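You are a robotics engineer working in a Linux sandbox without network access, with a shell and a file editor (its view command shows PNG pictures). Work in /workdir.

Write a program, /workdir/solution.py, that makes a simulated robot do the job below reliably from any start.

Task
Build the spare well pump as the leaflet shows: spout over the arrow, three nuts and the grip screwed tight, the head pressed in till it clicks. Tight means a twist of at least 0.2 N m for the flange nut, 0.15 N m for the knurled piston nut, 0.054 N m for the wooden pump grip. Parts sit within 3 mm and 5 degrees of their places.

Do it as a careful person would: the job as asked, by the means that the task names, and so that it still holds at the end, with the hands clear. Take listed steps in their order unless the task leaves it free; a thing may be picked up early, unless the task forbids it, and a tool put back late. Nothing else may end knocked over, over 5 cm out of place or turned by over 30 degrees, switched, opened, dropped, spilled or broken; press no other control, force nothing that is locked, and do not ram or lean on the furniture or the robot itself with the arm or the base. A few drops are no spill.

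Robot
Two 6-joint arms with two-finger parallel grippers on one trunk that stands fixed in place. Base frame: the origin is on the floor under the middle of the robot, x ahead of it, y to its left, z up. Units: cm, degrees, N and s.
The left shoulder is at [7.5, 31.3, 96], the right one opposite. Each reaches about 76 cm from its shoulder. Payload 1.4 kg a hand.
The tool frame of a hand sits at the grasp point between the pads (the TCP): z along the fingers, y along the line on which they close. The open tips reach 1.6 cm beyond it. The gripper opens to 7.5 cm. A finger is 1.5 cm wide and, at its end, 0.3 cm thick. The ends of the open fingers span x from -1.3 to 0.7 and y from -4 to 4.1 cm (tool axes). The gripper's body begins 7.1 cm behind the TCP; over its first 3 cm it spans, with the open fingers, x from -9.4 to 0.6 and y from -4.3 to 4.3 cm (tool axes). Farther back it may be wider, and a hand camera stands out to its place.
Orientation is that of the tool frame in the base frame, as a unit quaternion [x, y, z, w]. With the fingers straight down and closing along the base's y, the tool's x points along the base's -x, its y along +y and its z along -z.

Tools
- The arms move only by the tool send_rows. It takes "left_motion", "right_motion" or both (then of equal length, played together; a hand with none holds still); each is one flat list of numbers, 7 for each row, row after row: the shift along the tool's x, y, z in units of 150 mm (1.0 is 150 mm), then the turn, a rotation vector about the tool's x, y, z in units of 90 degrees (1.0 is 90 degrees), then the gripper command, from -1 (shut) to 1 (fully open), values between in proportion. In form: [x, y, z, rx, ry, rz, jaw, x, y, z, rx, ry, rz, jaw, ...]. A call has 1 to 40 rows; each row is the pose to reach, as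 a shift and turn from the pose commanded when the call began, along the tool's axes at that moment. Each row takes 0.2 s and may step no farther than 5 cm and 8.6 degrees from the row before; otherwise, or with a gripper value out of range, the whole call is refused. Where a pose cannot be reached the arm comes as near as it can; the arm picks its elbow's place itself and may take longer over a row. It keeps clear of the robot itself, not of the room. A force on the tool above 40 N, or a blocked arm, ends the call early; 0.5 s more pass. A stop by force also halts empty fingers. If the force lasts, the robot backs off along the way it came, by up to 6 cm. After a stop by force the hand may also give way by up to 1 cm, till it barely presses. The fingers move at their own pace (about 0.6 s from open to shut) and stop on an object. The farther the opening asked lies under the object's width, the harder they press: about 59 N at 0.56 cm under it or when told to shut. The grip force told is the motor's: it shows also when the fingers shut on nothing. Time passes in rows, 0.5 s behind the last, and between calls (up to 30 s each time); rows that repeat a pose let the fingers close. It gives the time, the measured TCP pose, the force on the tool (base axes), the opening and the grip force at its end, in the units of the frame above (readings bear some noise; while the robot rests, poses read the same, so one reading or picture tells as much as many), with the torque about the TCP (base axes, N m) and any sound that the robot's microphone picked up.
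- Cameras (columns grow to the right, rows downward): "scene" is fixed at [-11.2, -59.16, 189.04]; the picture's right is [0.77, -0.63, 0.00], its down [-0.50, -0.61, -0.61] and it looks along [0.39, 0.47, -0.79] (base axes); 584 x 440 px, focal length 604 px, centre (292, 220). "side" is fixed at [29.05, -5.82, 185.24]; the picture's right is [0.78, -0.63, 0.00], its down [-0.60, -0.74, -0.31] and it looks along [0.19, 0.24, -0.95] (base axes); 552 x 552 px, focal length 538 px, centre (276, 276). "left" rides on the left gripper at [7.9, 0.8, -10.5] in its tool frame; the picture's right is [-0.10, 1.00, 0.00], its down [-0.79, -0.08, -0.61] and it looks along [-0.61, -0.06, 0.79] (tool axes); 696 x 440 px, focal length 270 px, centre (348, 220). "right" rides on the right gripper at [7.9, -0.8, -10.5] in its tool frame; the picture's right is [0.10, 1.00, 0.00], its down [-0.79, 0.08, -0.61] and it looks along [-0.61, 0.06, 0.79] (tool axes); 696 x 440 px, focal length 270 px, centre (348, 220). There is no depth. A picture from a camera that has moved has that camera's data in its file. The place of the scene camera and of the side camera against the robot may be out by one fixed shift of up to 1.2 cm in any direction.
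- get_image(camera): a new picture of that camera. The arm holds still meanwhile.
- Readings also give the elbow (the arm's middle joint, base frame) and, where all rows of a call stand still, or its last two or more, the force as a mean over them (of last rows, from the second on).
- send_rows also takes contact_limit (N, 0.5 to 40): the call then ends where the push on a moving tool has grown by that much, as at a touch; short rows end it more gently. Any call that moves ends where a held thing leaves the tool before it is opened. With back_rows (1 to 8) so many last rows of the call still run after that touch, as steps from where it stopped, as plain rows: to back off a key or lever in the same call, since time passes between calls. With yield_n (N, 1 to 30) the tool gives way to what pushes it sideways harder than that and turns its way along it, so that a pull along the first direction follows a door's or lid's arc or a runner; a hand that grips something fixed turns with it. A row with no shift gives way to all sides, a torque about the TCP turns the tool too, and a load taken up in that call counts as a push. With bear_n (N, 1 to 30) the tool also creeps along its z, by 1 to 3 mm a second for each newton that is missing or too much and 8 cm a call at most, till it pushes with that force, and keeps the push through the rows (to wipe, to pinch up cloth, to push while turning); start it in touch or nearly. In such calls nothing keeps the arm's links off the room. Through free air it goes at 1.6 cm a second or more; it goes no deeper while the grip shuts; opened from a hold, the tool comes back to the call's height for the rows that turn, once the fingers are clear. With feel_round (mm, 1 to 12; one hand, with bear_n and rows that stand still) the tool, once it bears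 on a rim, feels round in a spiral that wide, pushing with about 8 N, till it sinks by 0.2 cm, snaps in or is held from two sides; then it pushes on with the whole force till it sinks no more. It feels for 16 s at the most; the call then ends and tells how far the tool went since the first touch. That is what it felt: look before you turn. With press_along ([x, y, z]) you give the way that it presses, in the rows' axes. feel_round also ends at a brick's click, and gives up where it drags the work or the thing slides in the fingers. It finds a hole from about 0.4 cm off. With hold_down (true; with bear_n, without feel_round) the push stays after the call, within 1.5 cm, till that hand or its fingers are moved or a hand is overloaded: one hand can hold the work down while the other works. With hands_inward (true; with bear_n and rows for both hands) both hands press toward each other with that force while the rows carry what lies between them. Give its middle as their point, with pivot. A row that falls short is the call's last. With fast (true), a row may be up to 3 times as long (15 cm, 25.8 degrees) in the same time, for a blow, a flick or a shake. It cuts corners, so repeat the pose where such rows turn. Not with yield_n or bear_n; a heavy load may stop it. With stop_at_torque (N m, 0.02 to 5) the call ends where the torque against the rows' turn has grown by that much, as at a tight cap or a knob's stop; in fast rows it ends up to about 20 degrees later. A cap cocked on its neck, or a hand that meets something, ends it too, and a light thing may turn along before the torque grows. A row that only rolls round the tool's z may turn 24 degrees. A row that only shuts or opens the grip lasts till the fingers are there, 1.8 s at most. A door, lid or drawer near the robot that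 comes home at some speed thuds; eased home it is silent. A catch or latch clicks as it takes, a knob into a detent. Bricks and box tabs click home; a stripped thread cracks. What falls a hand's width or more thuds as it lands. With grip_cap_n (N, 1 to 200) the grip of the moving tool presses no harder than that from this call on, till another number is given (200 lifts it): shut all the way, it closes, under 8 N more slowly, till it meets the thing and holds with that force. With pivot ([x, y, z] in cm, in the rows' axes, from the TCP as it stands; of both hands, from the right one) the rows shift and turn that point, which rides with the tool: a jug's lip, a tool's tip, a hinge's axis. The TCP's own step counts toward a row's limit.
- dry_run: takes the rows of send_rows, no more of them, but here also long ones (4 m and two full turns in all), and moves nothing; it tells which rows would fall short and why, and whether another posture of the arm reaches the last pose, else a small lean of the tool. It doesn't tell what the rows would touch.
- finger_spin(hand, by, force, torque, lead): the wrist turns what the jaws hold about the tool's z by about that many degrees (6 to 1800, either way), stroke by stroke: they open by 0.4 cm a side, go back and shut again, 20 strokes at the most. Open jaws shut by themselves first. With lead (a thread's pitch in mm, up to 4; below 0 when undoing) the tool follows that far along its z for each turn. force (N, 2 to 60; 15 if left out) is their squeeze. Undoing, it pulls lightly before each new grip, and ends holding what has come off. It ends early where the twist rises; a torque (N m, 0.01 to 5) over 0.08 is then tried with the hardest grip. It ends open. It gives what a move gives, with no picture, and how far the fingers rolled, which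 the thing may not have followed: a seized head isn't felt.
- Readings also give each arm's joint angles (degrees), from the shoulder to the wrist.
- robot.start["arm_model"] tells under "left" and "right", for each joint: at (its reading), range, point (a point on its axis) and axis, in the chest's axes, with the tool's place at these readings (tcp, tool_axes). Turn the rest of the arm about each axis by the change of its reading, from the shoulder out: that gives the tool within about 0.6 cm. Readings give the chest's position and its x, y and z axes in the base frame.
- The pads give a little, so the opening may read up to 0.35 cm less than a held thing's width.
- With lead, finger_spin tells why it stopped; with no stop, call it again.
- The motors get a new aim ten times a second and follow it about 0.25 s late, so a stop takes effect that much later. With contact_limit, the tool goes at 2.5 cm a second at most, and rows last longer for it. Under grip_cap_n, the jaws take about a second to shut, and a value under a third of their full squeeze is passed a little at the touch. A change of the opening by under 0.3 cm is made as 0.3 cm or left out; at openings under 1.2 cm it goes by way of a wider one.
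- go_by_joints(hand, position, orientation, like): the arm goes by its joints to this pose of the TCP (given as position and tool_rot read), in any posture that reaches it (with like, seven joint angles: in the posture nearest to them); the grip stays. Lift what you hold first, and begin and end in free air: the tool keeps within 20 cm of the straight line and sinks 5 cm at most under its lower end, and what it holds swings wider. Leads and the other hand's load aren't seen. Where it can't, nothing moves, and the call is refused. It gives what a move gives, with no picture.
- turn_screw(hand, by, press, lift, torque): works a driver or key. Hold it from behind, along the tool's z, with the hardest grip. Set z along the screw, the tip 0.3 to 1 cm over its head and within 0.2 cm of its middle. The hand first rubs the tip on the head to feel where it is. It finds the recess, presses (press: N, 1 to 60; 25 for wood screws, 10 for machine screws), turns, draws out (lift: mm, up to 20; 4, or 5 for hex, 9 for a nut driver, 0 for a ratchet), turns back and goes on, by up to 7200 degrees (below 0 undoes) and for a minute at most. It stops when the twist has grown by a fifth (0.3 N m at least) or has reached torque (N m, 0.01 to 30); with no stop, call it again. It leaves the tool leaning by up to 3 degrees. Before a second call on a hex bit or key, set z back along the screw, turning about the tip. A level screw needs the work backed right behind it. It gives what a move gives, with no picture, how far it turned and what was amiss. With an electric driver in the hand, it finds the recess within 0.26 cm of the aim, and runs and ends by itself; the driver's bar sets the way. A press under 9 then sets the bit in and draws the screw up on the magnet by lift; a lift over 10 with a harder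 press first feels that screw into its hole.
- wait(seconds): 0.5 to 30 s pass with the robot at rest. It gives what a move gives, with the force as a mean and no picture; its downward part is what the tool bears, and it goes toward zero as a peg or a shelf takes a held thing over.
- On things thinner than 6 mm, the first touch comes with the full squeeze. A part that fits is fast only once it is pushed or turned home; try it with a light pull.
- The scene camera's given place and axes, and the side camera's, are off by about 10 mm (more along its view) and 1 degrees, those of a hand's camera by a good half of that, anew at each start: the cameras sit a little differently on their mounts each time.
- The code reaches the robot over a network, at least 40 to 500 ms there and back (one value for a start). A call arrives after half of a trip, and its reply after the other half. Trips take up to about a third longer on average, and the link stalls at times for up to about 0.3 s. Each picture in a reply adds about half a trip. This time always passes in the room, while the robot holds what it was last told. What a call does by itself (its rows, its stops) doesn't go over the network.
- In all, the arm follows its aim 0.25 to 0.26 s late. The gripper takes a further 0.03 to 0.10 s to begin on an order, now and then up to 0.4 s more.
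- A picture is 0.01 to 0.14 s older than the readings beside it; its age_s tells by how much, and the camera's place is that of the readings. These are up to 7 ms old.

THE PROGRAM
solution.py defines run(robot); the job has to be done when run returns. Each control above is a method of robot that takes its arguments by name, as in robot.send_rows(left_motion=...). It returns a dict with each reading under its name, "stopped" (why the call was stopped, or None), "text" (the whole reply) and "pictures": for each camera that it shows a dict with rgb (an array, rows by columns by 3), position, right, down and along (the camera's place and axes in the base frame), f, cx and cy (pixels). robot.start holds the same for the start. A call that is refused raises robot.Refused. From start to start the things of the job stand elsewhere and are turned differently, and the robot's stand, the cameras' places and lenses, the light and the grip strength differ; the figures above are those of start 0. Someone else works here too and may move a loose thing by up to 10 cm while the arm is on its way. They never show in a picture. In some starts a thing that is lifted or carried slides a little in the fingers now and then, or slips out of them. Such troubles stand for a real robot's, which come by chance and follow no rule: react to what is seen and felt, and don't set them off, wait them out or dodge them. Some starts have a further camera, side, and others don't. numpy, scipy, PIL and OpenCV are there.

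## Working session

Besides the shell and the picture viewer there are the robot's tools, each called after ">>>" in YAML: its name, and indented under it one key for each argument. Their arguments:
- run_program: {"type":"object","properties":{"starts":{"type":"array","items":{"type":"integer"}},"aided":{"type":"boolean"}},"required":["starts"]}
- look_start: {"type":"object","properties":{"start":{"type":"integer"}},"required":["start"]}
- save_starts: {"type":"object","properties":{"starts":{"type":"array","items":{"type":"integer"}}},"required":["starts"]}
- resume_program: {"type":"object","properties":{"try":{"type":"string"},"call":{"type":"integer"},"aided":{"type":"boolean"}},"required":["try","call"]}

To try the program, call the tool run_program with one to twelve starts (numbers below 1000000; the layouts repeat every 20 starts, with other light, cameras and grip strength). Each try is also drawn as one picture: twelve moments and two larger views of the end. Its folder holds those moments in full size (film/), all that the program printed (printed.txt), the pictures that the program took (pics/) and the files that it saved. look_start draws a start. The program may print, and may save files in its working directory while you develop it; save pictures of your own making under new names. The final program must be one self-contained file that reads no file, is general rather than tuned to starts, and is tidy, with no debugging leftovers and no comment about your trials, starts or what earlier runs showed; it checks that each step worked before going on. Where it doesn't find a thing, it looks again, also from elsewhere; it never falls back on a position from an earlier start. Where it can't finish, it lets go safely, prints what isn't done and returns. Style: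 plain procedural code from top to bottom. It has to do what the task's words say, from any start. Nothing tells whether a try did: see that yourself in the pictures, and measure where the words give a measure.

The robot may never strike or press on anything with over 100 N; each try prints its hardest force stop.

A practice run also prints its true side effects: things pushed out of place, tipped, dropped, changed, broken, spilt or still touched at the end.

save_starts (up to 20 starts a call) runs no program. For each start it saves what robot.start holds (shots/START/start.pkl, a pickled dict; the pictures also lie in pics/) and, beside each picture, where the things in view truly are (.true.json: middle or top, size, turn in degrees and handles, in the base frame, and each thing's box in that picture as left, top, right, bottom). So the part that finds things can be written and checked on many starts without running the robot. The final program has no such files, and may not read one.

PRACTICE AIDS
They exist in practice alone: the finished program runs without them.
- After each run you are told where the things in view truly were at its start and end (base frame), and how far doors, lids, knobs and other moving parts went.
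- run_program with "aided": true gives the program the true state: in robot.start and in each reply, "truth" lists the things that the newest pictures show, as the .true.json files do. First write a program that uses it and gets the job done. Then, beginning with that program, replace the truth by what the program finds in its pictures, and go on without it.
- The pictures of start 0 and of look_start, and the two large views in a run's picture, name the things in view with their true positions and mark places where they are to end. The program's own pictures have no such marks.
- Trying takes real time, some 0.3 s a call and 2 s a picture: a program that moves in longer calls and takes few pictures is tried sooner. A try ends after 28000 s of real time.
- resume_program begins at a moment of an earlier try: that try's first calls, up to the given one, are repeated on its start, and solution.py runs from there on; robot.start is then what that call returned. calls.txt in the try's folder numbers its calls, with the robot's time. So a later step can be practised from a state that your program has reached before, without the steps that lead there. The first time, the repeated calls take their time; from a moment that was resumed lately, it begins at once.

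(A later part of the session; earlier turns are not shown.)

```bash
cd /workdir; cat src/f_find.py src/e_vision.py
```

```text
# ---------------------------------------------------------------- finding things by their colours

# Against the board's colour, in logarithms: mean and spread of red/green, blue/green and green; correlation; weight.
PALETTE = ((WOOD, 0.00, 0.00, -0.05, 0.029, 0.038, 0.30, -0.26, 4.0),
           (TABLE, 0.12, -0.06, -0.49, 0.038, 0.054, 0.30, -0.48, 3.0),
           (DARK, -0.02, 0.08, -1.30, 0.053, 0.096, 0.45, -0.63, 0.14),
           (DARK, -0.12, 0.23, -1.00, 0.037, 0.039, 0.48, -0.29, 0.85),
           (BLUE, -0.24, 0.46, -0.92, 0.106, 0.114, 0.45, -0.85, 0.12),
           (BLUE, -0.54, 0.68, -0.85, 0.160, 0.090, 0.45, -0.85, 0.84),
           (BRASS, 0.22, -0.88, -0.79, 0.084, 0.431, 0.40, -0.77, 0.49),
           (BRASS, 0.13, -0.70, -0.49, 0.049, 0.182, 0.40, -0.57, 0.35),
           (BRASS, -0.02, -0.27, 0.09, 0.071, 0.277, 0.30, -0.69, 0.12),
           (LEATHER, 0.31, -0.17, -1.12, 0.101, 0.109, 0.42, -0.61, 1.0),
           (HANDLE, 0.26, -0.23, -0.73, 0.060, 0.111, 0.35, -0.71, 1.0),
           (STEEL, -0.09, 0.18, 0.10, 0.040, 0.050, 0.20, -0.40, 1.0))
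# For each part: its main colour, a point deep inside that colour, and the radius of its base.
MARKS = {'foot': (DARK, (4, 7, 1.4), 6.0), 'gasket': (DARK, (0, 3.8, 0.15), 4.0), 'barrel': (BLUE, (0, 0, 4), 3.0),
         'poppet': (BRASS, (0, 0, 1.7), 0.9), 'nut1': (DARK, (0, 0, 0.8), 0.8), 'nut2': (DARK, (0, 0, 0.8), 0.8),
         'piston': (BRASS, (0, 0, 0.7), 2.05), 'seal': (LEATHER, (0, 0, 0.7), 2.15), 'knurl': (BRASS, (0, 0, 1.3), 1.2),
         'head': (BLUE, (0, 0, 0.8), 2.1), 'grip': (HANDLE, (0, 0, 2.77), 1.0)}


def grid(xs, ys, z):
    return level(np.stack(np.meshgrid(xs, ys, indexing='ij'), -1).reshape(-1, 2), z)


def paint(view):
    """Gives each pixel its chances of being of each colour, with the board's wood as the reference.

    Where the light is so bright that red is at its limit, the true red may be any higher.
    """
    if 'board' in world.frames:
        points, rank = apply(where('board'), grid(np.arange(-14, 15), np.arange(-40, 41), 0)), 65
    else:
        points, rank = grid(np.arange(32, 70), np.arange(-30, 45), BOARD_TOP), 75
    points = points[in_picture(view, points)]
    points = points[~hidden(view.T[:3, 3], points, view.hands + obstacles())]
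    logs, glaring = np.log(view.rgb + 0.02), view.rgb[..., 0] > 0.96
    logs = np.stack([logs[..., 0] - logs[..., 1], logs[..., 2] - logs[..., 1], logs[..., 1]], -1)
    if len(points) > 40:
        pixels = sample(logs, project(view, points)[0])
        tones = logs[pixels]
        light = np.percentile(tones[:, 2], rank)
        order = np.argsort(np.abs(tones[:, 2] - light) + 0.4 * glaring[pixels])
        wood = np.float32([*np.median(tones[order[:len(tones) // 20 + 20], :2], 0), light])
        if view.hand not in world.wood or norm((wood - world.wood[view.hand])[:2]) < 0.08:
            world.wood[view.hand] = wood
    logs -= world.wood.get(view.hand, np.float32((0.15, -0.3, -0.3)))
    view.colours = np.zeros(logs.shape[:2] + (9,), np.float32)
    view.colours[..., STEEL] = 0.02
    for colour, *mean, red, blue, green, link, weight in PALETTE:
        r, b, g = np.moveaxis((logs - np.float32(mean)) / np.float32((red, blue, green)), -1, 0)
        r = np.where(glaring, np.maximum(r, 0), r)
        away = ((r * r - 2 * link * r * b + b * b) / (1 - link ** 2) + g * g).clip(max=60)
        view.colours[..., colour] += np.exp(-0.5 * away) * (weight / (15.75 * red * blue * green * (1 - link ** 2) ** 0.5))
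    view.colours /= view.colours.sum(-1, keepdims=True)
    view.colours[..., GREY] = view.colours[..., DARK] + view.colours[..., STEEL]


def uncovered(view, bodies):
    """A picture that is 0 where the bodies are and 1 elsewhere."""
    free = np.ones(view.rgb.shape[:2], np.uint8)
    for body, T in bodies:
        for solid in body.solids:
            pixels, depth = project(view, apply(T, solid.corners))
            if depth.max() > 2 and solid.colour not in (WOOD, STEEL):
                cv2.fillConvexPoly(free, cv2.convexHull(np.rint(pixels).astype(np.int32)), 0)
    free = cv2.erode(free, np.ones((3, 3)))
    free[[0, -1]] = free[:, [0, -1]] = 0
    return free.astype(np.float32)


def find_board(views):
    xs, ys = np.arange(15.0, 95), np.arange(-70.0, 85)
    plan, best = np.zeros((len(xs), len(ys)), np.float32), (300 * len(views), None)
    for view in views:
        pixels = sample(view.rgb, project(view, grid(xs, ys, BOARD_TOP))[0])
        plan += ((2 * view.colours[..., WOOD] - 1) * uncovered(view, view.hands))[pixels].reshape(plan.shape)
    for angle in range(-24, 25, 4):
        cells = apply(turn(Z, -angle), grid(np.arange(-25, 26), np.arange(-46, 47), 0))
        pattern = ((np.abs(cells[:, 0]) < 16) & (np.abs(cells[:, 1]) < 42)).reshape(51, 93).astype(np.float32)
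        _, score, _, (j, i) = cv2.minMaxLoc(cv2.matchTemplate(plan, pattern, cv2.TM_CCORR))
        if score > best[0]:
            best = (score, shift(xs[i + 25], ys[j + 46], BOARD_TOP) @ turn(Z, angle))
    if best[1] is None:
        raise Trouble('the board is not to be seen')
    set_frame('board', None, best[1], (3, 3, 0.01, 0.02, 0.02, 3))


def inside_board(points):
    """How far points lie inside the board's edge, seen from above."""
    local = apply(inverse(where('board')), points)
    return np.minimum(16 - np.abs(local[..., 0]), 42 - np.abs(local[..., 1]))


def ground(points):
    return np.where(inside_board(points) > 0, BOARD_TOP, TABLE_TOP) if 'board' in world.frames else BOARD_TOP


def rests(name):
    """The ways a part may lie on a level top: the turn of each, and the height of its origin over the top."""
    headings = 24 if name in ('foot', 'gasket', 'barrel', 'grip') else 1
    ways = [(turn(Z, 360 * i / headings), 0.8 if name == 'gasket' else 0.0) for i in range(headings)]
    if name == 'knurl':
        ways += [(turn(Z, heading) @ turn(Y, 90), 1.2) for heading in range(0, 180, 20)]
    if name == 'piston':
        ways += [(turn(Z, heading) @ turn(Y, 96), 2.05) for heading in range(0, 360, 6)]
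    if name == 'seal':
        ways += [(turn(Z, bearing(where('board')[:3, 0]) + heading) @ turn(Y, 28), 1.0) for heading in range(0, 360, 90)]
    return ways


def stable(name, way, spots):
    """Tells at which spots a part can rest in this way: the seal leans outward over the board's edge, and only there."""
    inside = inside_board(spots)
    if name != 'seal':
        return np.ones(len(spots), bool)
    if way[2, 2] > 0.99:
        return (inside > 0) | (inside < -1.9)
    return (inside < 0) & (inside > -2.4) & (inside_board(spots + way[:3, 2]) < inside - 0.3)


def match(body, T, moves, masked_views, slack):
    """For each move of a shape, how well its colours begin at its outline, give or take some slack."""
    total, count = np.zeros(len(moves)), np.full(len(moves), 4.0)
    for view, mask in masked_views:
        index, outline = facing_edges(view, body, T)
        index = index[outline & (body.colour[index] != STEEL)]
        edge, eye = trace(view, body, T, index[::len(index) // 70 + 1]), view.T[:3, 3]
        outward = unit(edge.rows[:, :3]) * (slack + 1.6 * edge.depth / view.f)[:, None]
        outer = ~hidden(eye, eye + 2 * (edge.points + outward - eye), [(body, T)])
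        inside, outside = (sample(mask, project(view, (edge.points + side * outward)[outer] + moves[:, None])[0])
                           for side in (-1, 1))
        seen, colours = mask[inside] * mask[outside], (edge.colour[outer],)
        total += ((view.colours[inside + colours] - view.colours[outside + colours]) * seen).sum(1)
        count += seen.sum(1)
    return total / count


def find_lens(hand, views):
    """Finds roughly how a camera sits on its mount, from where its own fingers show."""
    axes = LENS[hand][:3, :3]
    moves = np.vstack([grid(*[np.arange(-1.8, 1.8, 0.12)] * 2, depth) for depth in np.arange(-2.4, 2.5, 0.4)])
    scores = -0.01 * ((moves / (0.5, 0.5, 0.8)) ** 2).sum(1)
    for view in views:
        for side, finger in FINGERS.items():
            scores += match(finger, view.tool @ shift(y=side * view.gap[hand] / 2), moves @ (view.tool[:3, :3] @ axes).T,
                            [(view, uncovered(view, []))], 0.03)
    rows = (where(hand)[:3, :3] @ axes).T @ point_rows(hand, where(hand)[:3, 3], hand + ' lens')
    learn(rows, moves[scores.argmax()], (0.07, 0.07, 0.3))


def on_wood(spot, radius, masked_views):
    """The share of a ring round a spot that shows the board or the table."""
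    ring = spot + circle(radius, 0)
    ring[:, 2] = ground(ring)
    wooden, count = 0.5, 1.0
    for view, mask in masked_views:
        pixels = sample(mask, project(view, ring)[0])
        wooden += view.colours[pixels][:, [WOOD, TABLE]].sum(1) @ mask[pixels]
        count += mask[pixels].sum()
    return wooden / count


def scan(name, views, masks):
    """Likely poses of a part on the board or the table, as (score, pose), by the match of its outline."""
    colour, core, base = MARKS[name]
    spacing = 0.8 if base >= 3 else 0.35
    spots = apply(where('board'), grid(np.arange(-22, 24, spacing), np.arange(-60, 60, spacing), 0))
    spots = spots[inside_board(spots) > (-2 if base >= 3 else -20)]
    spots = spots[distance(spots, [(LEAFLET, where('board') @ shift(x=1))]) > 0]
    found, heights = [], {}
    for way, lift in rests(name):
        heights.setdefault(round(lift + apply(way, core)[2], 1), []).append(way @ shift(*-np.array(core)))
    for height, ways in heights.items():
        spots[:, 2] = ground(spots) + height
        body = DISC if name == 'piston' and ways[0][2, 2] > 0.5 else SHAPES[name]
        pixels = [sample(view.rgb, project(view, spots)[0]) for view in views]
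        seen = np.array([mask[p] for mask, p in zip(masks, pixels)])
        votes = sum(view.colours[p + (colour,)] * s for view, p, s in zip(views, pixels, seen)) / (seen.sum(0) + 0.3)
        left = np.nonzero(votes > 0.4)[0]
        for _ in range(20):
            if not len(left):
                break
            near = norm(spots[left] - spots[left[votes[left].argmax()]]) < 3 + base
            group, left = left[near], left[~near]
            middle = spots[group].mean(0)
            order = np.argsort([norm(view.T[:3, 3] - middle) / (s[group].mean() + 0.01) for view, s in zip(views, seen)])
            best = [(views[i], masks[i]) for i in order[:3]]
            if len(group) * spacing ** 2 < 0.15 * base ** 2 or base < 3 and on_wood(middle, base + 1.5, best) < 0.3:
                continue
            for way in ways:
                scores = match(body, shift(*middle) @ way, spots[group] - middle, best, 0.5 * spacing - 0.1)
                scores -= ~stable(name, way, spots[group])
                found.append((scores.max(), shift(*spots[group[scores.argmax()]]) @ way, body, best))
    found.sort(key=lambda entry: -entry[0])
    moves, finer = spacing * grid(np.linspace(-1, 1, 7), np.linspace(-1, 1, 7), 0), []
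    for _, T, body, best in found[:8]:
        for angle in np.arange(-6, 7, 1.5) if norm(apply(T, body.at - core)[:, :2] - T[:2, 3]).max() > 4 else (0,):
            turned = turn(Z, angle, apply(T, core)) @ T
            scores = match(body, turned, moves, best, 0.08) - ~stable(name, T, apply(T, core) + moves)
            finer.append((scores.max(), shift(*moves[scores.argmax()]) @ turned))
    return finer


def lay(name, T):
    """Enters a part that was found lying at about this pose."""
    tilt = 0.2 if T[2, 2] > 0.99 else 5 if name == 'seal' else 3
    set_frame(name, None, T, np.zeros(6))
    loosen(name, (0.4, 0.4, 0.3 if name == 'gasket' else 0.03 + 0.03 * tilt, tilt, tilt, 6), shift(*apply(T, MARKS[name][1])))


def search(names, views):
    """Finds those of the named parts that the views show, the clearest one first, and tells which they are.

    A place where a part has just failed to fit counts for less.
    """
    away = names + [rider for name in names for rider in carried(name)]
    parts = [(SHAPES[name], where(name)) for name in world.frames if name in SHAPES and name not in away]
    masks = [uncovered(view, parts + view.hands) for view in views]
    entries = [(score - 0.15 * (name in world.frames and norm((T - where(name))[:3, 3]) < 1), name, T)
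               for name in names for score, T in scan(name, views, masks) if score > 0.35]
    found = {}
    for _, name, T in sorted(entries, key=lambda entry: -entry[0]):
        if name not in found and distance(apply(T, [MARKS[name][1]]), found.values())[0] > 0.5:
            lay(name, T)
            found[name] = SHAPES[name], T
    return list(found)

# ---------------------------------------------------------------- fitting shapes to pictures

NUDGE = (0.2, 0.2, 0.2, 1.5, 1.5, 1.5)


def new_view(hand, picture):
    rgb = cv2.GaussianBlur(np.asarray(picture['rgb'], np.float32) / 255, (0, 0), 0.6)
    return SimpleNamespace(hand=hand, rgb=rgb, tone=np.sqrt(rgb), f=picture['f'], T=where(hand + ' lens'),
                           centre=np.array([picture['cx'], picture['cy']]) - 0.5, colours=None,
                           read=dict(world.read), gap=dict(world.gap), hands=both_hands({}), tool=where(hand))


def project(view, points):
    seen = (np.asarray(points, float) - view.T[:3, 3]) @ view.T[:3, :3]
    return seen[..., :2] / np.maximum(seen[..., 2:], 0.5) * view.f + view.centre, seen[..., 2]


def in_picture(view, points):
    pixels, depth = project(view, points)
    return (depth > 2) & (pixels > 3).all(-1) & (pixels < 2 * view.centre - 3).all(-1)


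def sample(image, pixels):
    columns = np.rint(pixels[..., 0]).astype(int).clip(0, image.shape[1] - 1)
    return np.rint(pixels[..., 1]).astype(int).clip(0, image.shape[0] - 1), columns


def trace(view, body, T, index):
    """Edge points of a shape in the picture, with their outward normals."""
    points = apply(T, body.at[index])
    pixels, depth = project(view, points)
    along = project(view, points + body.along[index] @ T[:3, :3].T)[0] - pixels
    normals = unit(np.c_[-along[:, 1], along[:, 0]])
    outward = project(view, points + 0.01 * (body.face1 + body.face2)[index] @ T[:3, :3].T)[0] - pixels
    normals *= np.where((normals * outward).sum(1) < 0, -1, 1)[:, None]
    slope = np.c_[normals, -(normals * (pixels - view.centre)).sum(1) / view.f] @ view.T[:3, :3].T
    slope *= (view.f / depth)[:, None]
    return SimpleNamespace(points=points, pixels=pixels, depth=depth, normals=normals, length=norm(along),
                           rows=np.c_[slope, np.cross(points, slope)], colour=body.colour[index])


def facing_edges(view, body, T):
    """The edge points that face the camera, and which of them lie on a solid's outline."""
    toward = apply(inverse(T), view.T[:3, 3]) - body.at
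    first, second = (toward * body.face1).sum(1) > 0, (toward * body.face2).sum(1) > 0
    index = np.nonzero((first != second) | (first & body.sharp))[0]
    index = index[in_picture(view, apply(T, body.at[index]))]
    return index, (first != second)[index]


def visible_edges(view, targets, bodies):
    """For each (shape, pose) target, its edge points that nothing hides or crowds, and which of them stand out."""
    found = [facing_edges(view, body, T) for body, T in targets]
    edges = [trace(view, body, T, index) for (body, T), (index, _) in zip(targets, found)]
    points = np.vstack([e.points for e in edges])
    aside = np.vstack([unit(e.rows[:, :3]) * (1.5 * e.depth / view.f)[:, None] for e in edges])
    eye = view.T[:3, 3]
    blocked = hidden(eye, points, bodies)
    for side in (1, -1):
        free = np.nonzero(~blocked)[0]
        blocked[free] = hidden(eye, points[free] + side * aside[free] + 0.8 * unit(eye - points[free]), bodies)
    beyond = eye + 4 * (points + 1.4 * aside - eye)
    merged = hidden(eye, beyond, bodies, np.concatenate([e.colour for e in edges]))
    cuts = np.cumsum([len(index) for index, _ in found])[:-1]
    return [(index[~b], (outline & ~m)[~b])
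            for (index, outline), b, m in zip(found, np.split(blocked, cuts), np.split(merged, cuts))]


def find_edges(view, edge, outline, spread):
    """How far outward the likeliest edge lies from each point, in pixels, and how clear it is."""
    reach = int(2.2 * spread + 5)
    steps = np.arange(-reach, reach + 1.0)
    line = edge.pixels[:, None] + steps[:, None] * edge.normals[:, None]
    aside = 1.2 * edge.normals[:, None, ::-1] * (-1, 1)
    tones = sum(cv2.remap(view.tone, (line + k * aside).astype(np.float32), None, cv2.INTER_LINEAR,
                          borderMode=cv2.BORDER_REPLICATE) for k in (-1, 0, 1)) / 3
    rise = norm(tones[:, 2:] - tones[:, :-2])
    before, here, after = rise[:, 1:-3], rise[:, 2:-2], rise[:, 3:-1]
    clear = (here / 0.08).clip(0, 1) ** 2 * ((here >= after) & (here > before))
    if view.colours is not None:
        rows, columns = sample(view.tone, line)
        own = view.colours[rows, columns, edge.colour[:, None]]
        beyond = np.where(edge.colour[:, None] == WOOD, view.colours[rows, columns, TABLE], 1 - own)
        fits = np.maximum(own[:, :-6], own[:, 1:-5]) * np.maximum(beyond[:, 6:], beyond[:, 5:-1])
        fits[edge.colour == GREY] = 0.7
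        floor = 0.3 if spread < 2.5 else 0.03
        clear = clear * np.where((outline & (edge.colour != STEEL))[:, None], floor + (1 - floor) * fits, floor)
    best = (np.sqrt(here * clear) * np.exp(-0.5 * (steps[3:-3] / (1.5 * spread)) ** 2)).argmax(1)
    i = np.arange(len(best))
    a, b, c = before[i, best], here[i, best], after[i, best]
    return steps[3:-3][best] + (0.5 * (a - c) / np.minimum(a - 2 * b + c, -1e-6)).clip(-0.5, 0.5), clear[i, best]


def scene_bodies(known, change=np.zeros(UNKNOWNS)):
    bodies = [(SHAPES[name], locate(name, change, known)[0]) for name in world.frames if name in SHAPES]
    return bodies + both_hands(known, change)


def both_hands(known, change=np.zeros(UNKNOWNS)):
    return [body for hand in HANDS for body in hand_bodies(locate(hand, change, known)[0], world.gap[hand])]


def fit(view, names):
    """Fits the named things and the camera's own fingers to a picture, without changing the filter yet."""
    targets = [(name, SHAPES[name], np.eye(4)) for name in names]
    targets += [(view.hand, FINGERS[side], shift(y=side * world.gap[view.hand] / 2)) for side in (1, -1)]
    change, spreads, traces = np.zeros(UNKNOWNS), {}, {}
    for attempt in range(30):
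        known = {}
        view.T, lens_rows = locate(view.hand + ' lens', change, known)
        placed = [(body, locate(name, change, known)[0] @ offset) for name, body, offset in targets]
        if attempt % 3 == 0:
            visible = visible_edges(view, placed, scene_bodies(known, change))
        information, pull = np.zeros((UNKNOWNS, UNKNOWNS)), np.zeros(UNKNOWNS)
        for i, ((name, _, _), (body, T), (index, outline)) in enumerate(zip(targets, placed, visible)):
            if name in HANDS:
                index = index[outline & (body.at[index, 2] > -4.6)]
                outline = np.ones(len(index), bool)
            if len(index) < 8:
                continue
            edge, J = trace(view, body, T, index), known[name][1] - lens_rows
            if i not in spreads:
                spreads[i] = min(40, 1.5 * np.sqrt(np.mean((edge.rows @ J @ world.doubt @ J.T * edge.rows).sum(1))) + 1.5)
            misses, clear = find_edges(view, edge, outline, spreads[i])
            share = np.minimum(edge.length / 6, 1)
            weights = clear * share * min(1, 40 / share.sum()) / (1 + (misses / (0.8 * spreads[i])) ** 2) ** 2
            weights /= 0.3 ** 2 + (0.015 * view.f / edge.depth) ** 2 + (0.15 * (spreads[i] - 1)) ** 2
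            sums = np.c_[edge.rows, outline].T @ (np.c_[edge.rows, outline, misses] * weights[:, None])
            # An outline may show a little too wide or too narrow, which must not be taken for nearness.
            sums -= np.outer(sums[:, 6], sums[6]) / (sums[6, 6] + (0.3 + 0.02 * view.f / edge.depth.mean()) ** -2)
            information += J.T @ sums[:6, :6] @ J
            pull += J.T @ sums[:6, 7]
            traces[name] = edge, outline, misses, clear
        change = np.linalg.solve(np.eye(UNKNOWNS) + world.doubt @ information, world.doubt @ (pull + information @ change))
        if attempt >= 4 and attempt % 3 == 1 and max(spreads.values(), default=1) <= 1:
            break
        spreads = {i: max(1, 0.72 * spread) for i, spread in spreads.items()}
    return change, information, {name: judge(view, *traces[name]) for name in traces}


def judge(view, edge, outline, misses, clear):
    """How many pixels of a thing's edges should show, the share of them that is met, and of the right colour.

    The edges of the shiny rod often fade against what is behind it; where nothing else shows, the verdict is vague.
    """
    met = (np.abs(misses) < 1 + 0.04 * view.f / edge.depth) & (clear > 0.1)
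    own = np.ones(len(met))
    if view.colours is not None:
        own = view.colours[sample(view.tone, edge.pixels - 2 * edge.normals) + (edge.colour,)]
    faint = ~met & (~outline & (own > 0.3) | (edge.colour == GREY))
    lengths, painted = edge.length * (1 - 0.85 * faint), outline & (edge.colour != STEEL) & (edge.colour != GREY)
    tint = np.average(own[painted], weights=edge.length[painted]) if painted.any() else 1.0
    return SimpleNamespace(size=lengths.sum(), met=np.average(met, weights=lengths), tint=tint,
                           vague=lengths[edge.colour == GREY].sum() > max(lengths.sum() - 25, 0))


def poor(verdict):
    return verdict.size > 20 and verdict.met + min(verdict.tint, 0.45) < 0.95


def agreement(report):
    """The share of the things' edges that is met."""
    verdicts = [verdict for name, verdict in report.items() if name not in HANDS and not verdict.vague]
    return (20 + sum(v.met * min(v.size, 300) for v in verdicts)) / (20 + sum(min(v.size, 300) for v in verdicts))


def find_in_fingers(view, grasp, verdict):
    """Tries other ways in which a held part may have slid or swung between the pads, and keeps a clearly better one."""
    frame, doubt, down = world.frames[grasp.part], world.doubt.copy(), -where(view.hand)[2, :3] * (1, 0, 1)
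    start, best = frame.T, (1.15 * verdict.size * (verdict.met - 0.3), frame.T, doubt)
    slacken(view.hand, 2)
    for slide, swing in product((0, 0.5, 1.1, -0.4), (0, -14, 14, -28, 28)):
        frame.T = shift(*slide * down) @ turn(Y, swing, grasp.pads) @ start
        change, _, report = fit(view, [grasp.part])
        verdict = report.get(grasp.part)
        if verdict and verdict.met > 0.8 and verdict.size * (verdict.met - 0.3) > best[0]:
            best = verdict.size * (verdict.met - 0.3), frame.T @ pose(change[SLOTS[grasp.part]]), world.doubt
    frame.T, world.doubt = best[1:]


def rod_lines(view, change):
    """Straight lines beside the fitted rod, as offsets at two points on it, and how well two edges flank each."""
    known = {}
    T, eye = locate('piston', change, known)[0], view.T[:3, 3]
    points = apply(T, np.outer(np.arange(4.5, ROD_TOP - 0.3, 0.1), Z))
    across = unit(np.cross(T[:3, 2], points[0] - eye))
    bodies = [(body, P) for body, P in scene_bodies(known, change) if body is not SHAPES['piston']]
    for side in (-0.7, 0, 0.7):
        points = points[in_picture(view, points + side * across)]
        points = points[~hidden(eye, points + side * across, bodies)]
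    if len(points) < 20 or norm(points - eye).mean() > 32:
        return None
    pixel = 0.39 / round(0.39 * view.f / project(view, points)[1].mean())
    steps, half = np.arange(-int(1.7 / pixel), int(1.7 / pixel) + 1), round(0.39 / pixel)
    pixels = project(view, points[:, None] + pixel * steps[:, None] * across)[0].astype(np.float32)
    tones = cv2.blur(cv2.remap(view.tone, pixels, None, cv2.INTER_LINEAR, borderMode=cv2.BORDER_REPLICATE), (1, 5))
    rise = norm(tones[:, 2:] - tones[:, :-2])
    rise = (rise - 0.5 * np.minimum(np.roll(rise, 2, 1), np.roll(rise, -2, 1))).clip(0.005, 0.16)
    rise = np.maximum(rise, np.roll(rise, 1, 1))
    pairs = np.sqrt(rise * np.roll(rise, 1 - 2 * half, 1))
    most, share = int(1.2 / pixel), norm(points - points[0]) / norm(points[-1] - points[0])
    lines = np.array([(a, b) for a, b in product(range(-most, most + 1), repeat=2)
                      if abs(a - b) * pixel < 0.02 + 0.09 * norm(points[-1] - points[0])])
    columns = np.rint(lines[:, :1] + share * (lines[:, 1:] - lines[:, :1])).astype(int) + steps[-1] - half
    return points[[0, -1]], across, lines * pixel, pairs[np.arange(len(points)), columns].mean(1)


def find_rod(view, change):
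    """Moves the piston to where both edges of its rod show, if the fit has caught a gleam or one edge alone."""
    found = 'piston' in world.frames and world.frames['piston'].parent not in HANDS and rod_lines(view, change)
    if not found:
        return False
    ends, across, lines, scores = found
    scores *= 1 - 0.35 * np.abs(lines).mean(1)
    best = scores.argmax()
    if scores[best] < 1.08 * scores[np.abs(lines).max(1) < 0.16].max() + 0.003:
        return False
    rows = np.array([across @ point_rows('piston', end, view.hand + ' lens') for end in ends])
    loosen('piston', (0.3, 0.3, 0, 1.5, 1.5, 0))
    learn(rows, lines[best] + rows @ change, (0.05, 0.05))
    return True


def nudged(view, names, suspects):
    """Those of the suspects that fit the picture well once they are allowed to have moved a little."""
    doubt = world.doubt.copy()
    for name in suspects:
        loosen(name, NUDGE)
    report = fit(view, names)[2] if suspects else {}
    world.doubt = doubt
    return [name for name in suspects if name in report and report[name].met > 0.8 and not poor(report[name])]


def digest(view):
    """Corrects the filter by a picture, leaving out what isn't where it should be; tells how each thing fits."""
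    names = [name for name in world.frames if name in SHAPES and name not in world.covered]
    change, information, report = fit(view, names)
    grasp = world.grasp.get(view.hand)
    if grasp and grasp.part in report and report[grasp.part].met < 0.8 and not report[grasp.part].vague:
        find_in_fingers(view, grasp, report[grasp.part])
        change, information, report = fit(view, names)
    if find_rod(view, change):
        change, information, report = fit(view, names)
    if agreement(report) < 0.8:
        doubt = world.doubt.copy()
        play = np.arange(6, 12) + SLOTS[view.hand].start
        world.doubt[play, play] += (3 * PLAY) ** 2
        things_may_slide(4)
        wider = fit(view, names)
        if agreement(wider[2]) > agreement(report) + 0.08:
            change, information, report = wider
        else:
            world.doubt = doubt
    misfits = {name: report[name] for name in names if name in report and poor(report[name])}
    if misfits:
        for name in nudged(view, names, [name for name in misfits if name in PARTS]):
            loosen(name, NUDGE)
            del misfits[name]
        change, information, report = fit(view, [name for name in names if name not in misfits])
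    commit(change, information)
    view.T, view.hands = where(view.hand + ' lens'), both_hands({})
    return {**report, **misfits}


def digest_again(views):
    """Goes through earlier pictures once more, for things that have been found in them since."""
    now, reports = (dict(world.read), world.gap), []
    for view in views:
        for hand in HANDS:
            note_pose(hand, view.read[hand])
        world.gap = view.gap
        reports.append(digest(view))
    for hand in HANDS:
        note_pose(hand, now[0][hand])
    world.gap = now[1]
    return reports
```

```bash
cd /workdir; cat src/i_handle.py
```

```text
# ---------------------------------------------------------------- taking and setting down

# For each grasp: the part, the point on it between the pads, its width there, how far out on the pads, the squeeze.
GRASPS = {key: SimpleNamespace(part=part, point=np.array(point, float), width=width, pads=np.array([0.15, 0, out]),
                               squeeze=squeeze, opening=min(width + 1.8, OPEN), least=width - (0.6 if squeeze else 2))
          for key, part, point, width, out, squeeze in (
              ('stud1', 'foot', (0, -STUD_Y, 5.2), 0.76, 0.6, 200), ('stud2', 'foot', (0, STUD_Y, 5.2), 0.76, 0.6, 200),
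              ('gasket', 'gasket', (0, 0, 0.15), GASKET_WIDTH, 1.2, None), ('poppet', 'poppet', (0, 0, 2.8), 1.26, 1.15, 30),
              ('barrel', 'barrel', (0, 0, 10.6), 5.56, 0.0, 200), ('nut1', 'nut1', (0, 0, 1.1), 2.62, 1.0, 30),
              ('nut2', 'nut2', (0, 0, 1.1), 2.62, 1.0, 30), ('piston', 'piston', (0, 0, 15.0), 0.78, 0.3, 200),
              ('neck', 'piston', (0, 0, 13.05), 0.78, 1.2, 200), ('shank', 'piston', (0, 0, 10.0), 0.78, 0.95, 7),
              ('disc', 'piston', (0, 0, 0.15), 4.06, 1.1, 200), ('faces', 'piston', (0, 0, 0.7), 1.39, 2.45, 200),
              ('seal', 'seal', (0, 0, 1.25), 4.24, 1.15, 15), ('knurl', 'knurl', (0, 0, 2.05), 2.44, 0.9, 40),
              ('head', 'head', (0, 0, 1.3), 5.76, 0.9, 200), ('grip', 'grip', (0, 0, 2.77), 2.16, 0.2, 200))}


def hold_on(key, heading, pitch):
    """The tool's pose in a part's own frame when it has that grasp."""
    return aim(GRASPS[key].point, heading, pitch) @ shift(*-GRASPS[key].pads)


def heading_of(T):
    return wrap(bearing(T[:3, 1]) - 90)


def upright(hold, point, heading):
    """The tool's pose when a part, held as given, stands upright on a point."""
    return shift(*point) @ turn(Z, heading - heading_of(hold)) @ hold


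def holds_for(key, T, pitches):
    """Ways to hold a part that is at the pose T: from all round if it stands, else from its ends or its sides."""
    if T[2, 2] > 0.5:
        headings = (90, -90) if key in ('gasket', 'grip') else range(0, 360, 10)
        return [hold_on(key, heading, pitch) for pitch in pitches for heading in headings]
    return [inverse(T) @ aim(apply(T, GRASPS[key].point), bearing(T[:3, 2]) + back, pitch) @ shift(*-GRASPS[key].pads)
            for pitch in (0, 10, -10, 20, -20, 30, 40, 50) for back in ((90, 270) if key == 'faces' else (0, 180))]


def room_to_take(hand, key, poses):
    """How free a hand is at each of these poses, on its way in and on its way up."""
    name, poses = GRASPS[key].part, np.array(poses)
    bodies = obstacles([name] + carried(name))
    return np.min([clearance(hand, P, GRASPS[key].opening, bodies) + extra
                   for P, extra in ((poses, 0.3), (poses @ shift(z=-4), -0.3), (shift(z=3) @ poses, 0))], 0)


def choose_hold(key, T, pitches, rate=None):
    """The hand and the hold that suit best at the pose T, and by rate(hand, holds) for what comes after, or None."""
    holds, best = np.array(holds_for(key, T, pitches)), (0, None)
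    for hand in HANDS:
        free = room_to_take(hand, key, T @ holds)
        good = np.nonzero(free > 0.45)[0]
        if len(good):
            later = rate(hand, holds[good]) if rate else np.ones(len(good))
            scores = (np.minimum(free[good], 1.5) + joints(hand, T @ holds[good])[1].clip(max=30) / 40
                      + 2 * np.minimum(later, 1.5) - 0.3 * good / len(holds) - 9 * (later < 0.3))
            best = max(best, (scores.max(), (hand, holds[good[scores.argmax()]])), key=lambda entry: entry[0])
    return best[1]


def shows(name, view):
    verdict = view.report.get(name)
    return verdict and (verdict.vague or verdict.size > 20 and not poor(verdict))


def expect(name, *views):
    """Makes sure that the views don't speak against a part's being where it is thought to be."""
    if not any(shows(name, view) for view in views) and any(poor(view.report[name]) for view in views if name in view.report):
        world.misses[name] = MISSES
        raise Trouble(f'the {name} is not where it should be')


def inspect_disc(hand, T):
    """Looks at the disc of the standing piston, which is out of sight from the pose T at the top of its rod."""
    watch(hand, apply(where('piston'), Z), T[:3, 1])
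    expect('piston', look(hand))


def reach(hand, key, hold):
    """Brings the open fingers round a part, looking on the way."""
    grasp = GRASPS[key]
    make_room(hand)
    if world.frames[grasp.part].parent is None:
        loosen(grasp.part, (0.15, 0.15, 0, 0, 0, 1), shift(*apply(where(grasp.part), grasp.point)))
        if key == 'piston':
            inspect_disc(hand, where('piston') @ hold)
    travel(hand, where(grasp.part) @ hold @ shift(z=-4), grasp.opening)
    expect(grasp.part, look(hand))
    go(hand, where(grasp.part) @ hold @ shift(z=-1.5))
    look(hand)
    settle(hand, where(grasp.part) @ hold, [grasp.pads], 0.13, 1.0)


def shut_on(hand, grasp, squeeze):
    set_jaws(hand, 0.0, 3, grip_cap_n=squeeze)
    if abs(world.gap[hand] + 0.15 - grasp.width) > 0.45:
        raise Trouble(f'the {grasp.part} is not between the fingers')


def take_hold(hand, key):
    """Shuts the jaws on a part, which then rides with the hand, centred between the pads."""
    grasp = GRASPS[key]
    if key == 'gasket':
        set_jaws(hand, grasp.width - 0.8, 3)
    else:
        shut_on(hand, grasp, grasp.squeeze)
    loosen(grasp.part, (0.06, 0.4, 0.06, 3, 1, 3), where(hand) @ shift(*grasp.pads))
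    attach(grasp.part, hand)
    world.grasp[hand] = grasp
    for _ in range(2):
        across = where(hand)[:3, 1]
        points = apply(where(grasp.part), grasp.point + np.outer((-0.6, 0.6), Z))
        learn([across @ point_rows(grasp.part, point, hand) for point in points],
              (where(hand)[:3, 3] - points) @ across, (0.05, 0.05))


def release(hand, parent=None):
    """Notes that a hand holds nothing any more."""
    grasp = world.grasp.pop(hand)
    if world.frames[grasp.part].parent == hand:
        attach(grasp.part, parent)
    loosen(grasp.part, (0.1, 0.1, 0.1, 1, 1, 1))
    return grasp


def let_go(hand, parent=None):
    set_jaws(hand, release(hand, parent).opening, 2, grip_cap_n=200)
    withdraw(hand)


def withdraw(hand):
    world.trim[hand] = np.eye(4)
    go(hand, where(hand) @ shift(z=-4))


def slacken(hand, amount=1.0):
    """Allows that the held part has slid or swung between the pads."""
    grasp = world.grasp[hand]
    loosen(grasp.part, np.array((0.15, 0.02, 0.15, 0.4, 2.5, 0.4)) * amount, where(hand) @ shift(*grasp.pads))


def pick(hand, key, hold):
    reach(hand, key, hold)
    take_hold(hand, key)
    go(hand, shift(z=3.5) @ where(hand))
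    slacken(hand)
    expect(GRASPS[key].part, look(hand))


def take_from(hand, key, heading, pitch):
    """Takes hold of an upright part with the fingers toward heading; the other hand lets go of it."""
    name = GRASPS[key].part
    giver = world.frames[name].parent
    reach(hand, key, hold_on(key, heading - bearing(where(name)[:3, 0]), pitch))
    take_hold(hand, key)
    if giver in HANDS:
        let_go(giver)
        slacken(hand)
        look_both(hand)


def supposing(poses, test):
    """The outcome of a test if some parts were at other poses."""
    frames = world.frames
    world.frames = {**frames, **{name: SimpleNamespace(parent=None, T=T) for name, T in poses.items()}}
    outcome = test()
    world.frames = frames
    return outcome


def lanes():
    """Points along which the hands have to pass before the piston goes in."""
    ends = [(shoulder(hand), world.site) for hand in HANDS]
    for name in ('gasket', 'barrel'):
        if not on_seat(name):
            ends += [(shoulder('left'), where(name)[:3, 3]), (world.site, where(name)[:3, 3])]
    return np.vstack([np.linspace(a, b, 30) for a, b in ends])


def racks():
    """The places where the gasket and the grip were kept."""
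    return [(SHAPES[name], T) for name, T in world.racks.items()]


def spare_spots(name):
    """Free spots on the board, the handiest first."""
    spots = apply(where('board'), grid(np.arange(-12.5, 13, 2.5), np.arange(-38, 39, 2.5), 0))
    free = distance(spots + Z, obstacles([name] + carried(name)) + racks() + world.track, 12)
    far = np.min([norm((spots - shoulder(hand))[:, :2]) for hand in HANDS], 0)
    scores = free.clip(max=8) - 0.15 * np.abs(far - 42) - 0.08 * norm(spots - where(name)[:3, 3])
    if name == 'piston':
        scores += 0.7 * norm((spots[:, None] - lanes())[..., :2]).min(1).clip(max=17)
    order = np.argsort(-scores)
    return spots[order[(free > MARKS[name][2] + 2)[order]]]


def spare_poses(hand, name, hold):
    """The poses at which a hand can leave a part; the gasket and the grip go back where they were."""
    if name in world.racks:
        sets = [[world.racks[name] @ turn(Z, angle) for angle in (90, -90)]]
    else:
        ways = [np.eye(4)] + [shift(z=1.2) @ turn(Y, angle) for angle in (90, -90) if name == 'knurl']
        sets = ([shift(*spot) @ turn(Z, angle) @ way for angle in range(0, 360, 15)]
                for spot in spare_spots(name) for way in ways)
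    choices = []
    for poses in map(np.array, sets):
        free = room_to_take(hand, name, poses @ hold)
        if free.max() > 0.4:
            choices.append(poses[(np.minimum(free, 0.8) + joints(hand, poses @ hold)[1] / 100).argmax()])
    return choices


def set_down(hand, test=lambda: True):
    """Sets the held part down on a free spot, if need be on its rim, and if possible so that a test passes."""
    name = world.grasp[hand].part

    def hold():
        return (shift(z=MARKS[name][2] * np.sin(np.radians(lean))) @ turn(Y, lean)
                @ upright(inverse(world.frames[name].T), (0, 0, 0), 0))

    for lean in (0, 12, 24):
        choices = spare_poses(hand, name, hold())
        if choices:
            break
    else:
        raise Trouble(f'there is no place to set the {name} down')
    T = next((T for T in choices if supposing({name: T}, test)), min(choices, key=lambda T: strain(T[:3, 3])))
    make_room(hand)
    travel(hand, shift(z=2) @ T @ hold())
    slacken(hand)
    look(hand)
    settle(hand, shift(z=0.5) @ T @ hold(), [world.grasp[hand].pads], 0.2, 1.0)
    go(hand, shift(z=-0.15) @ T @ hold(), step=0.3)
    yaw = bearing((inverse(T) @ where(name))[:3, 0])
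    let_go(hand)
    lay(name, T @ turn(Z, yaw))
    if name == 'piston':
        inspect_disc(hand, where(hand))
    else:
        expect(name, look(hand))


def make_way(plan, keep=()):
    """Moves aside the loose parts that are in the way of a plan, and gives that plan, or None."""
    if plan():
        return plan()
    away = {name: shift(z=-99) for name in SMALL_PARTS if world.frames[name].parent is None and name not in keep}
    if supposing(away, plan):
        for name in sorted(away, key=lambda name: name == 'piston'):
            others = {other: away[other] for other in away if other != name}
            if supposing(others, plan):
                away = others
        for name in list(away):
            del away[name]
            move_aside(name, partial(supposing, away, plan), keep)
    return plan()


def move_aside(name, test, keep=()):
    if name == 'piston' and where(name)[2, 2] < 0.5:
        return stand_piston(test, keep)
    taker = make_way(lambda: choose_hold(name, where(name), SEATS[name].pitches + (25, 15)), (name, *keep))
    if not taker:
        raise Trouble(f'the {name} is out of reach')
    pick(taker[0], name, taker[1])
    set_down(taker[0], test)


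def plan_raising():
    """The hand, the hold and the shifts that raise the lying piston by its rod, about the rim of its disc, or None."""
    T = where('piston')
    rim, point = apply(T, unit(T[2, :3] * (-1, -1, 0)) * 2.03), apply(T, GRASPS['shank'].point)
    arc = [turn(unit(np.cross(T[:3, 2], Z)), share * between(T[:3, 2], Z), rim) for share in np.linspace(0, 1, 16)]
    shifts = [shift(*apply(A, point) - point) for A in arc]
    shifts.append(shift(z=4) @ shifts[-1])

    def rate(hand, holds):
        return np.min([clearance(hand, S @ T @ holds, 1.0, obstacles(['piston']) + [(DISC, A @ T)])
                       for S, A in zip(shifts[1::3], arc[1::3] + arc[-1:])], 0)

    taker = choose_hold('shank', T, (), rate)
    return taker and (*taker, shifts)


def plan_drawing():
    """The hand, the hold and the way by which the lying piston can be drawn to where it can be raised, or None."""
    T = where('piston')
    for way in np.outer(range(6, 28, 3), -where('board')[:3, 0]):
        swept = np.vstack([apply(T, SHAPES['piston'].at[::5]) + share * way for share in np.linspace(0, 1, 12)])
        if distance(swept, obstacles(['piston'])).min() > 0.5 and supposing({'piston': shift(*0.6 * way) @ T}, plan_raising):
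            taker = choose_hold('faces', T, (), lambda hand, holds: room_to_take(hand, 'faces', shift(*way) @ T @ holds))
            return taker and (*taker, way)
    return None


def draw_piston(hand, hold, way):
    reach(hand, 'faces', hold)
    shut_on(hand, GRASPS['faces'], 200)
    start = where(hand)
    for step in (0.6 * Z, way + 0.6 * Z, way):
        go(hand, shift(*step) @ start, step=1.0)
    lay('piston', shift(*(where(hand) - start)[:2, 3]) @ where('piston'))
    set_jaws(hand, GRASPS['faces'].opening, 2)
    withdraw(hand)
    expect('piston', look(hand))


def stand_piston(test, keep):
    """Raises the lying piston by its rod, which turns between the lightly shut pads, and stands it on the board."""
    if not make_way(plan_raising, ('piston', *keep)) and make_way(plan_drawing, ('piston', *keep)):
        draw_piston(*plan_drawing())
    plan = make_way(plan_raising, ('piston', *keep))
    if not plan:
        raise Trouble('the piston is out of reach')
    (hand, hold, shifts), T = plan, where('piston')
    reach(hand, 'shank', hold)
    for attempt in range(1, 13):
        take_hold(hand, 'shank')
        if world.reply[hand + '_grip_force'] < 13:
            break
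        set_jaws(hand, release(hand).opening + 0.37 * attempt % 0.6, 2)
    else:
        raise Trouble('the fingers press too hard on the rod')
    start = where(hand)
    send({hand: [(command(hand, S @ start), 0.0) for S in shifts + shifts[-1:] * 3]})
    trailing = turn(unit(np.cross(Z, T[:3, 2])), 2 * world.reply[hand + '_grip_force'])
    hanging = shift(*apply(where(hand), GRASPS['shank'].pads)) @ trailing @ shift(*-GRASPS['shank'].point)
    set_frame('piston', hand, inverse(where(hand)) @ hanging, (0.05, 0.05, 0.3, 0.5, 0.5, 0.1))
    slacken(hand, 2)
    expect('piston', look(hand))
    set_down(hand, test)


# ---------------------------------------------------------------- fitting parts together

# For each part: what it goes on and where it enters that, how far down it sinks by itself and how far in the end,
# how closely it has to be lined up, and the pitches and the headings, for the left hand, that suit for it.
SEATS = {name: SimpleNamespace(base=base, point=point, rest=rest, home=home, tolerance=tolerance, pitches=pitches,
                               headings=headings)
         for name, base, point, rest, home, tolerance, pitches, headings in (
             ('gasket', 'foot', (0, 0, STUD_TOP), 2.9, 2.9, 0.07, (35, 25, 45), (-90,)),
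             ('poppet', 'foot', (0, 0, FLANGE_TOP), 1.54, 1.54, 0.08, (40, 30, 50), (-50, -70, -30)),
             ('barrel', 'foot', (0, 0, STUD_TOP), 2.6, 2.6, 0.07, (45, 55, 35, 65), (-50,)),
             ('nut1', 'foot', (0, -STUD_Y, STUD_TOP), 0.97, 1.8, 0.06, (50, 45, 40), (-55, -35, -15, 5, 25)),
             ('nut2', 'foot', (0, STUD_Y, STUD_TOP), 0.97, 1.8, 0.06, (50, 45, 40), (-55, -35, -15, 5, 25)),
             ('piston', 'barrel', (0, 0, BARREL_HEIGHT), 10.2, 10.2, 0.08, (70, 60, 80), (-45, -30, -60)),
             ('seal', 'piston', (0, 0, ROD_TOP), 15.05, 15.05, 0.07, (45, 35, 55), (-45, -30, -60)),
             ('knurl', 'piston', (0, 0, ROD_TOP), 14.1, 14.9, 0.06, (50, 40, 55), (-45, -30, -60)),
             ('head', 'piston', (0, 0, ROD_TOP), 6.4, 6.85, 0.06, (45, 35, 55), (-40, -30, -55)),
             ('grip', 'piston', (0, 0, ROD_TOP), 1.03, 1.42, 0.06, (45, 40, 50, 35), (-45, -55, -35)))}

# A part is aimed a little short of its seat, since on the rim it slides away from the robot.
LEAD = -0.03


def entry(name):
    return apply(where(SEATS[name].base), SEATS[name].point)


def depth_of(name):
    return (entry(name) - where(name)[:3, 3]) @ where(SEATS[name].base)[:3, 2]


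def off_centre(name):
    return (where(name)[:3, 3] - entry(name)) @ where(SEATS[name].base)[:3, :2]


def on_seat(name, margin=0.0):
    """Tells whether a part has entered its seat, or is within a margin of that."""
    return (name in SEATS and SEATS[name].base in world.frames and name in world.frames
            and norm(off_centre(name)) < 0.6 + margin and 0.2 - margin < depth_of(name) < SEATS[name].home + 0.6)


def centre(name):
    """Takes in that a part has entered its seat, which leaves it little play."""
    rows = where(SEATS[name].base)[:3, :2].T @ point_rows(name, where(name)[:3, 3], SEATS[name].base)
    learn(rows, -off_centre(name), np.full(2, 0.15 if name == 'piston' else 0.06))


def piston_may_lean():
    """Allows that the piston has moved in the barrel, as far as the parts that guide it let it."""
    loosen('piston', (0.1, 0.1, 0, 0.4, 0.4, 0))
    for name in ('piston', 'head', 'grip'):
        if on_seat(name) and depth_of(name) > 0.6:
            centre(name)


def seat(name, depth, doubt):
    """Enters a part as sitting at some depth on its seat."""
    base = SEATS[name].base
    yaw = bearing((inverse(where(base)) @ where(name))[:3, 0])
    set_frame(name, base, shift(*SEATS[name].point) @ shift(z=-depth) @ turn(Z, yaw), doubt)


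def over_seat(name, hold, heading, height):
    """The tool's pose when a part, held as given, is at some height over its entry, the fingers toward heading."""
    T = upright(hold, entry(name) + (LEAD, 0, height), heading)
    if name in ('gasket', 'barrel'):
        period = 360 if name == 'barrel' else 180
        skew = bearing(where('foot')[:3, 0]) - bearing((T @ inverse(hold))[:3, 0])
        T = turn(Z, (skew + period / 2) % period - period / 2, entry(name)) @ T
    return T


def held_at(name, heading, height):
    return over_seat(name, inverse(world.frames[name].T), heading, height)


def holes(name):
    """The points of a held part that have to meet their counterparts, in the tool's axes."""
    ys = (STUD_Y, -STUD_Y) if name in ('gasket', 'barrel') else (0,)
    return apply(world.frames[name].T, [(0, y, 0) for y in ys])


def room_at_seat(name, hand, holds, heading):
    """For each hold on a part, how free the hand is over the seat and where it lets go."""
    bodies = obstacles([name] + carried(name) + ['piston'] * (SEATS[name].base == 'piston'))
    lowest = {'seal': 6.5, 'knurl': 6.0}.get(name, SEATS[name].rest)
    return np.min([clearance(hand, [over_seat(name, hold, heading, height) for hold in holds], GRASPS[name].opening, bodies)
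                   + extra for height, extra in ((2, 0), (-lowest, 0.8))], 0)


def plan_fetch(name):
    """The hand, the hold and the heading at the seat for a part, or None."""
    def rates(hand, holds):
        return np.array([room_at_seat(name, hand, holds, heading * SIDE[hand]).clip(max=1.5) - 0.05 * i
                         for i, heading in enumerate(SEATS[name].headings)])

    taker = choose_hold(name, where(name), SEATS[name].pitches, lambda hand, holds: rates(hand, holds).max(0))
    return taker and (*taker, SEATS[name].headings[rates(taker[0], taker[1:]).argmax()] * SIDE[taker[0]])


def fetch(name):
    """Takes a part and brings it over its seat, with the other hand's camera on it; gives hand and heading."""
    for _ in range(3):
        plan = not (name == 'piston' and where(name)[2, 2] < 0.5) and make_way(partial(plan_fetch, name), (name,))
        if plan:
            break
        move_aside(name, partial(plan_fetch, name))
    else:
        raise Trouble(f'no hand can bring the {name} to its place')
    hand, hold, heading = plan
    pick(hand, name, hold)
    if room_at_seat(name, hand, [inverse(world.frames[name].T)], heading)[0] < -0.4:
        raise Trouble(f'the {name} has swung too far in the fingers')
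    travel(hand, held_at(name, heading, 2))
    watch(OTHER[hand], entry(name))
    expect(name, *look_at_seat(hand, name))
    return hand, heading


def look_at_seat(hand, name, slack=1.0):
    slacken(hand, slack)
    if SEATS[name].base == 'piston':
        piston_may_lean()
    return look_both(hand)


def misses_at(hand, name, heading):
    """How far the holes of a held part are from where they should be just over its seat."""
    return apply(held_at(name, heading, 0.35), holes(name)) - apply(where(hand), holes(name))


def line_up(hand, name, heading):
    """Brings a held part right over its seat, with both cameras."""
    for _ in range(5):
        if norm(misses_at(hand, name, heading)[:, :2]).max() > 0.5:
            go(hand, shift(z=max(depth_of(name) + 1.5, 0)) @ where(hand), step=0.5)
            settle(hand, held_at(name, heading, 1.5), holes(name), 0.2)
        settle(hand, held_at(name, heading, 0.35), holes(name), 0.8 * SEATS[name].tolerance)
        look_at_seat(hand, name, 0)
        if norm(misses_at(hand, name, heading) * (1, 1, 0.3)).max() < SEATS[name].tolerance:
            break


def sinks(hand, name, heading, depth):
    """Lowers a held part to some depth in its seat, rubs it round if it stays on the rim, and tells whether it went."""
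    def is_in():
        look_at_seat(hand, name)
        misses = misses_at(hand, name, heading)
        return misses[:, 2].min() > depth - 0.05 and norm(misses[:, :2]).max() < 0.5

    go(hand, held_at(name, heading, -depth), step=0.15)
    if is_in():
        return True
    if name == 'gasket':
        return False
    T, ways = held_at(name, heading, 0.4 - depth), [apply(turn(Z, 45 * i), X) for i in range(16)] + [0 * X]
    push(hand, [(shift(*0.12 * way) @ T, entry(name), 1.5 * way - 4 * Z) for way in ways])
    go(hand, held_at(name, heading, -depth - 0.2), step=0.3)
    return is_in()


def enter(hand, name, heading):
    """Lines a held part up over its seat and lets it in by the first few millimetres."""
    for _ in range(5):
        line_up(hand, name, heading)
        if all(sinks(hand, name, heading, depth) for depth in ((0.7, 2.1) if carried(name) else (0.7,))):
            return centre(name)
        go(hand, held_at(name, heading, 0.8), step=0.3)
        look_at_seat(hand, name)
    raise Trouble(f'the {name} does not go in')


def bring_in(name):
    """Ends with a part in a hand and entered into its seat; gives hand and heading."""
    def rate(hand, holds):
        return np.array([1.5 - abs(heading_of(where(name) @ hold) + 50 * SIDE[hand]) / 60 for hold in holds])

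    if on_seat(name):
        taker = choose_hold(name, where(name), SEATS[name].pitches, rate)
        if not taker:
            raise Trouble(f'the {name} is out of reach')
        hand, hold = taker
        reach(hand, name, hold)
        take_hold(hand, name)
        watch(OTHER[hand], entry(name))
        return hand, heading_of(where(hand))
    hand, heading = fetch(name)
    enter(hand, name, heading)
    return hand, heading
```

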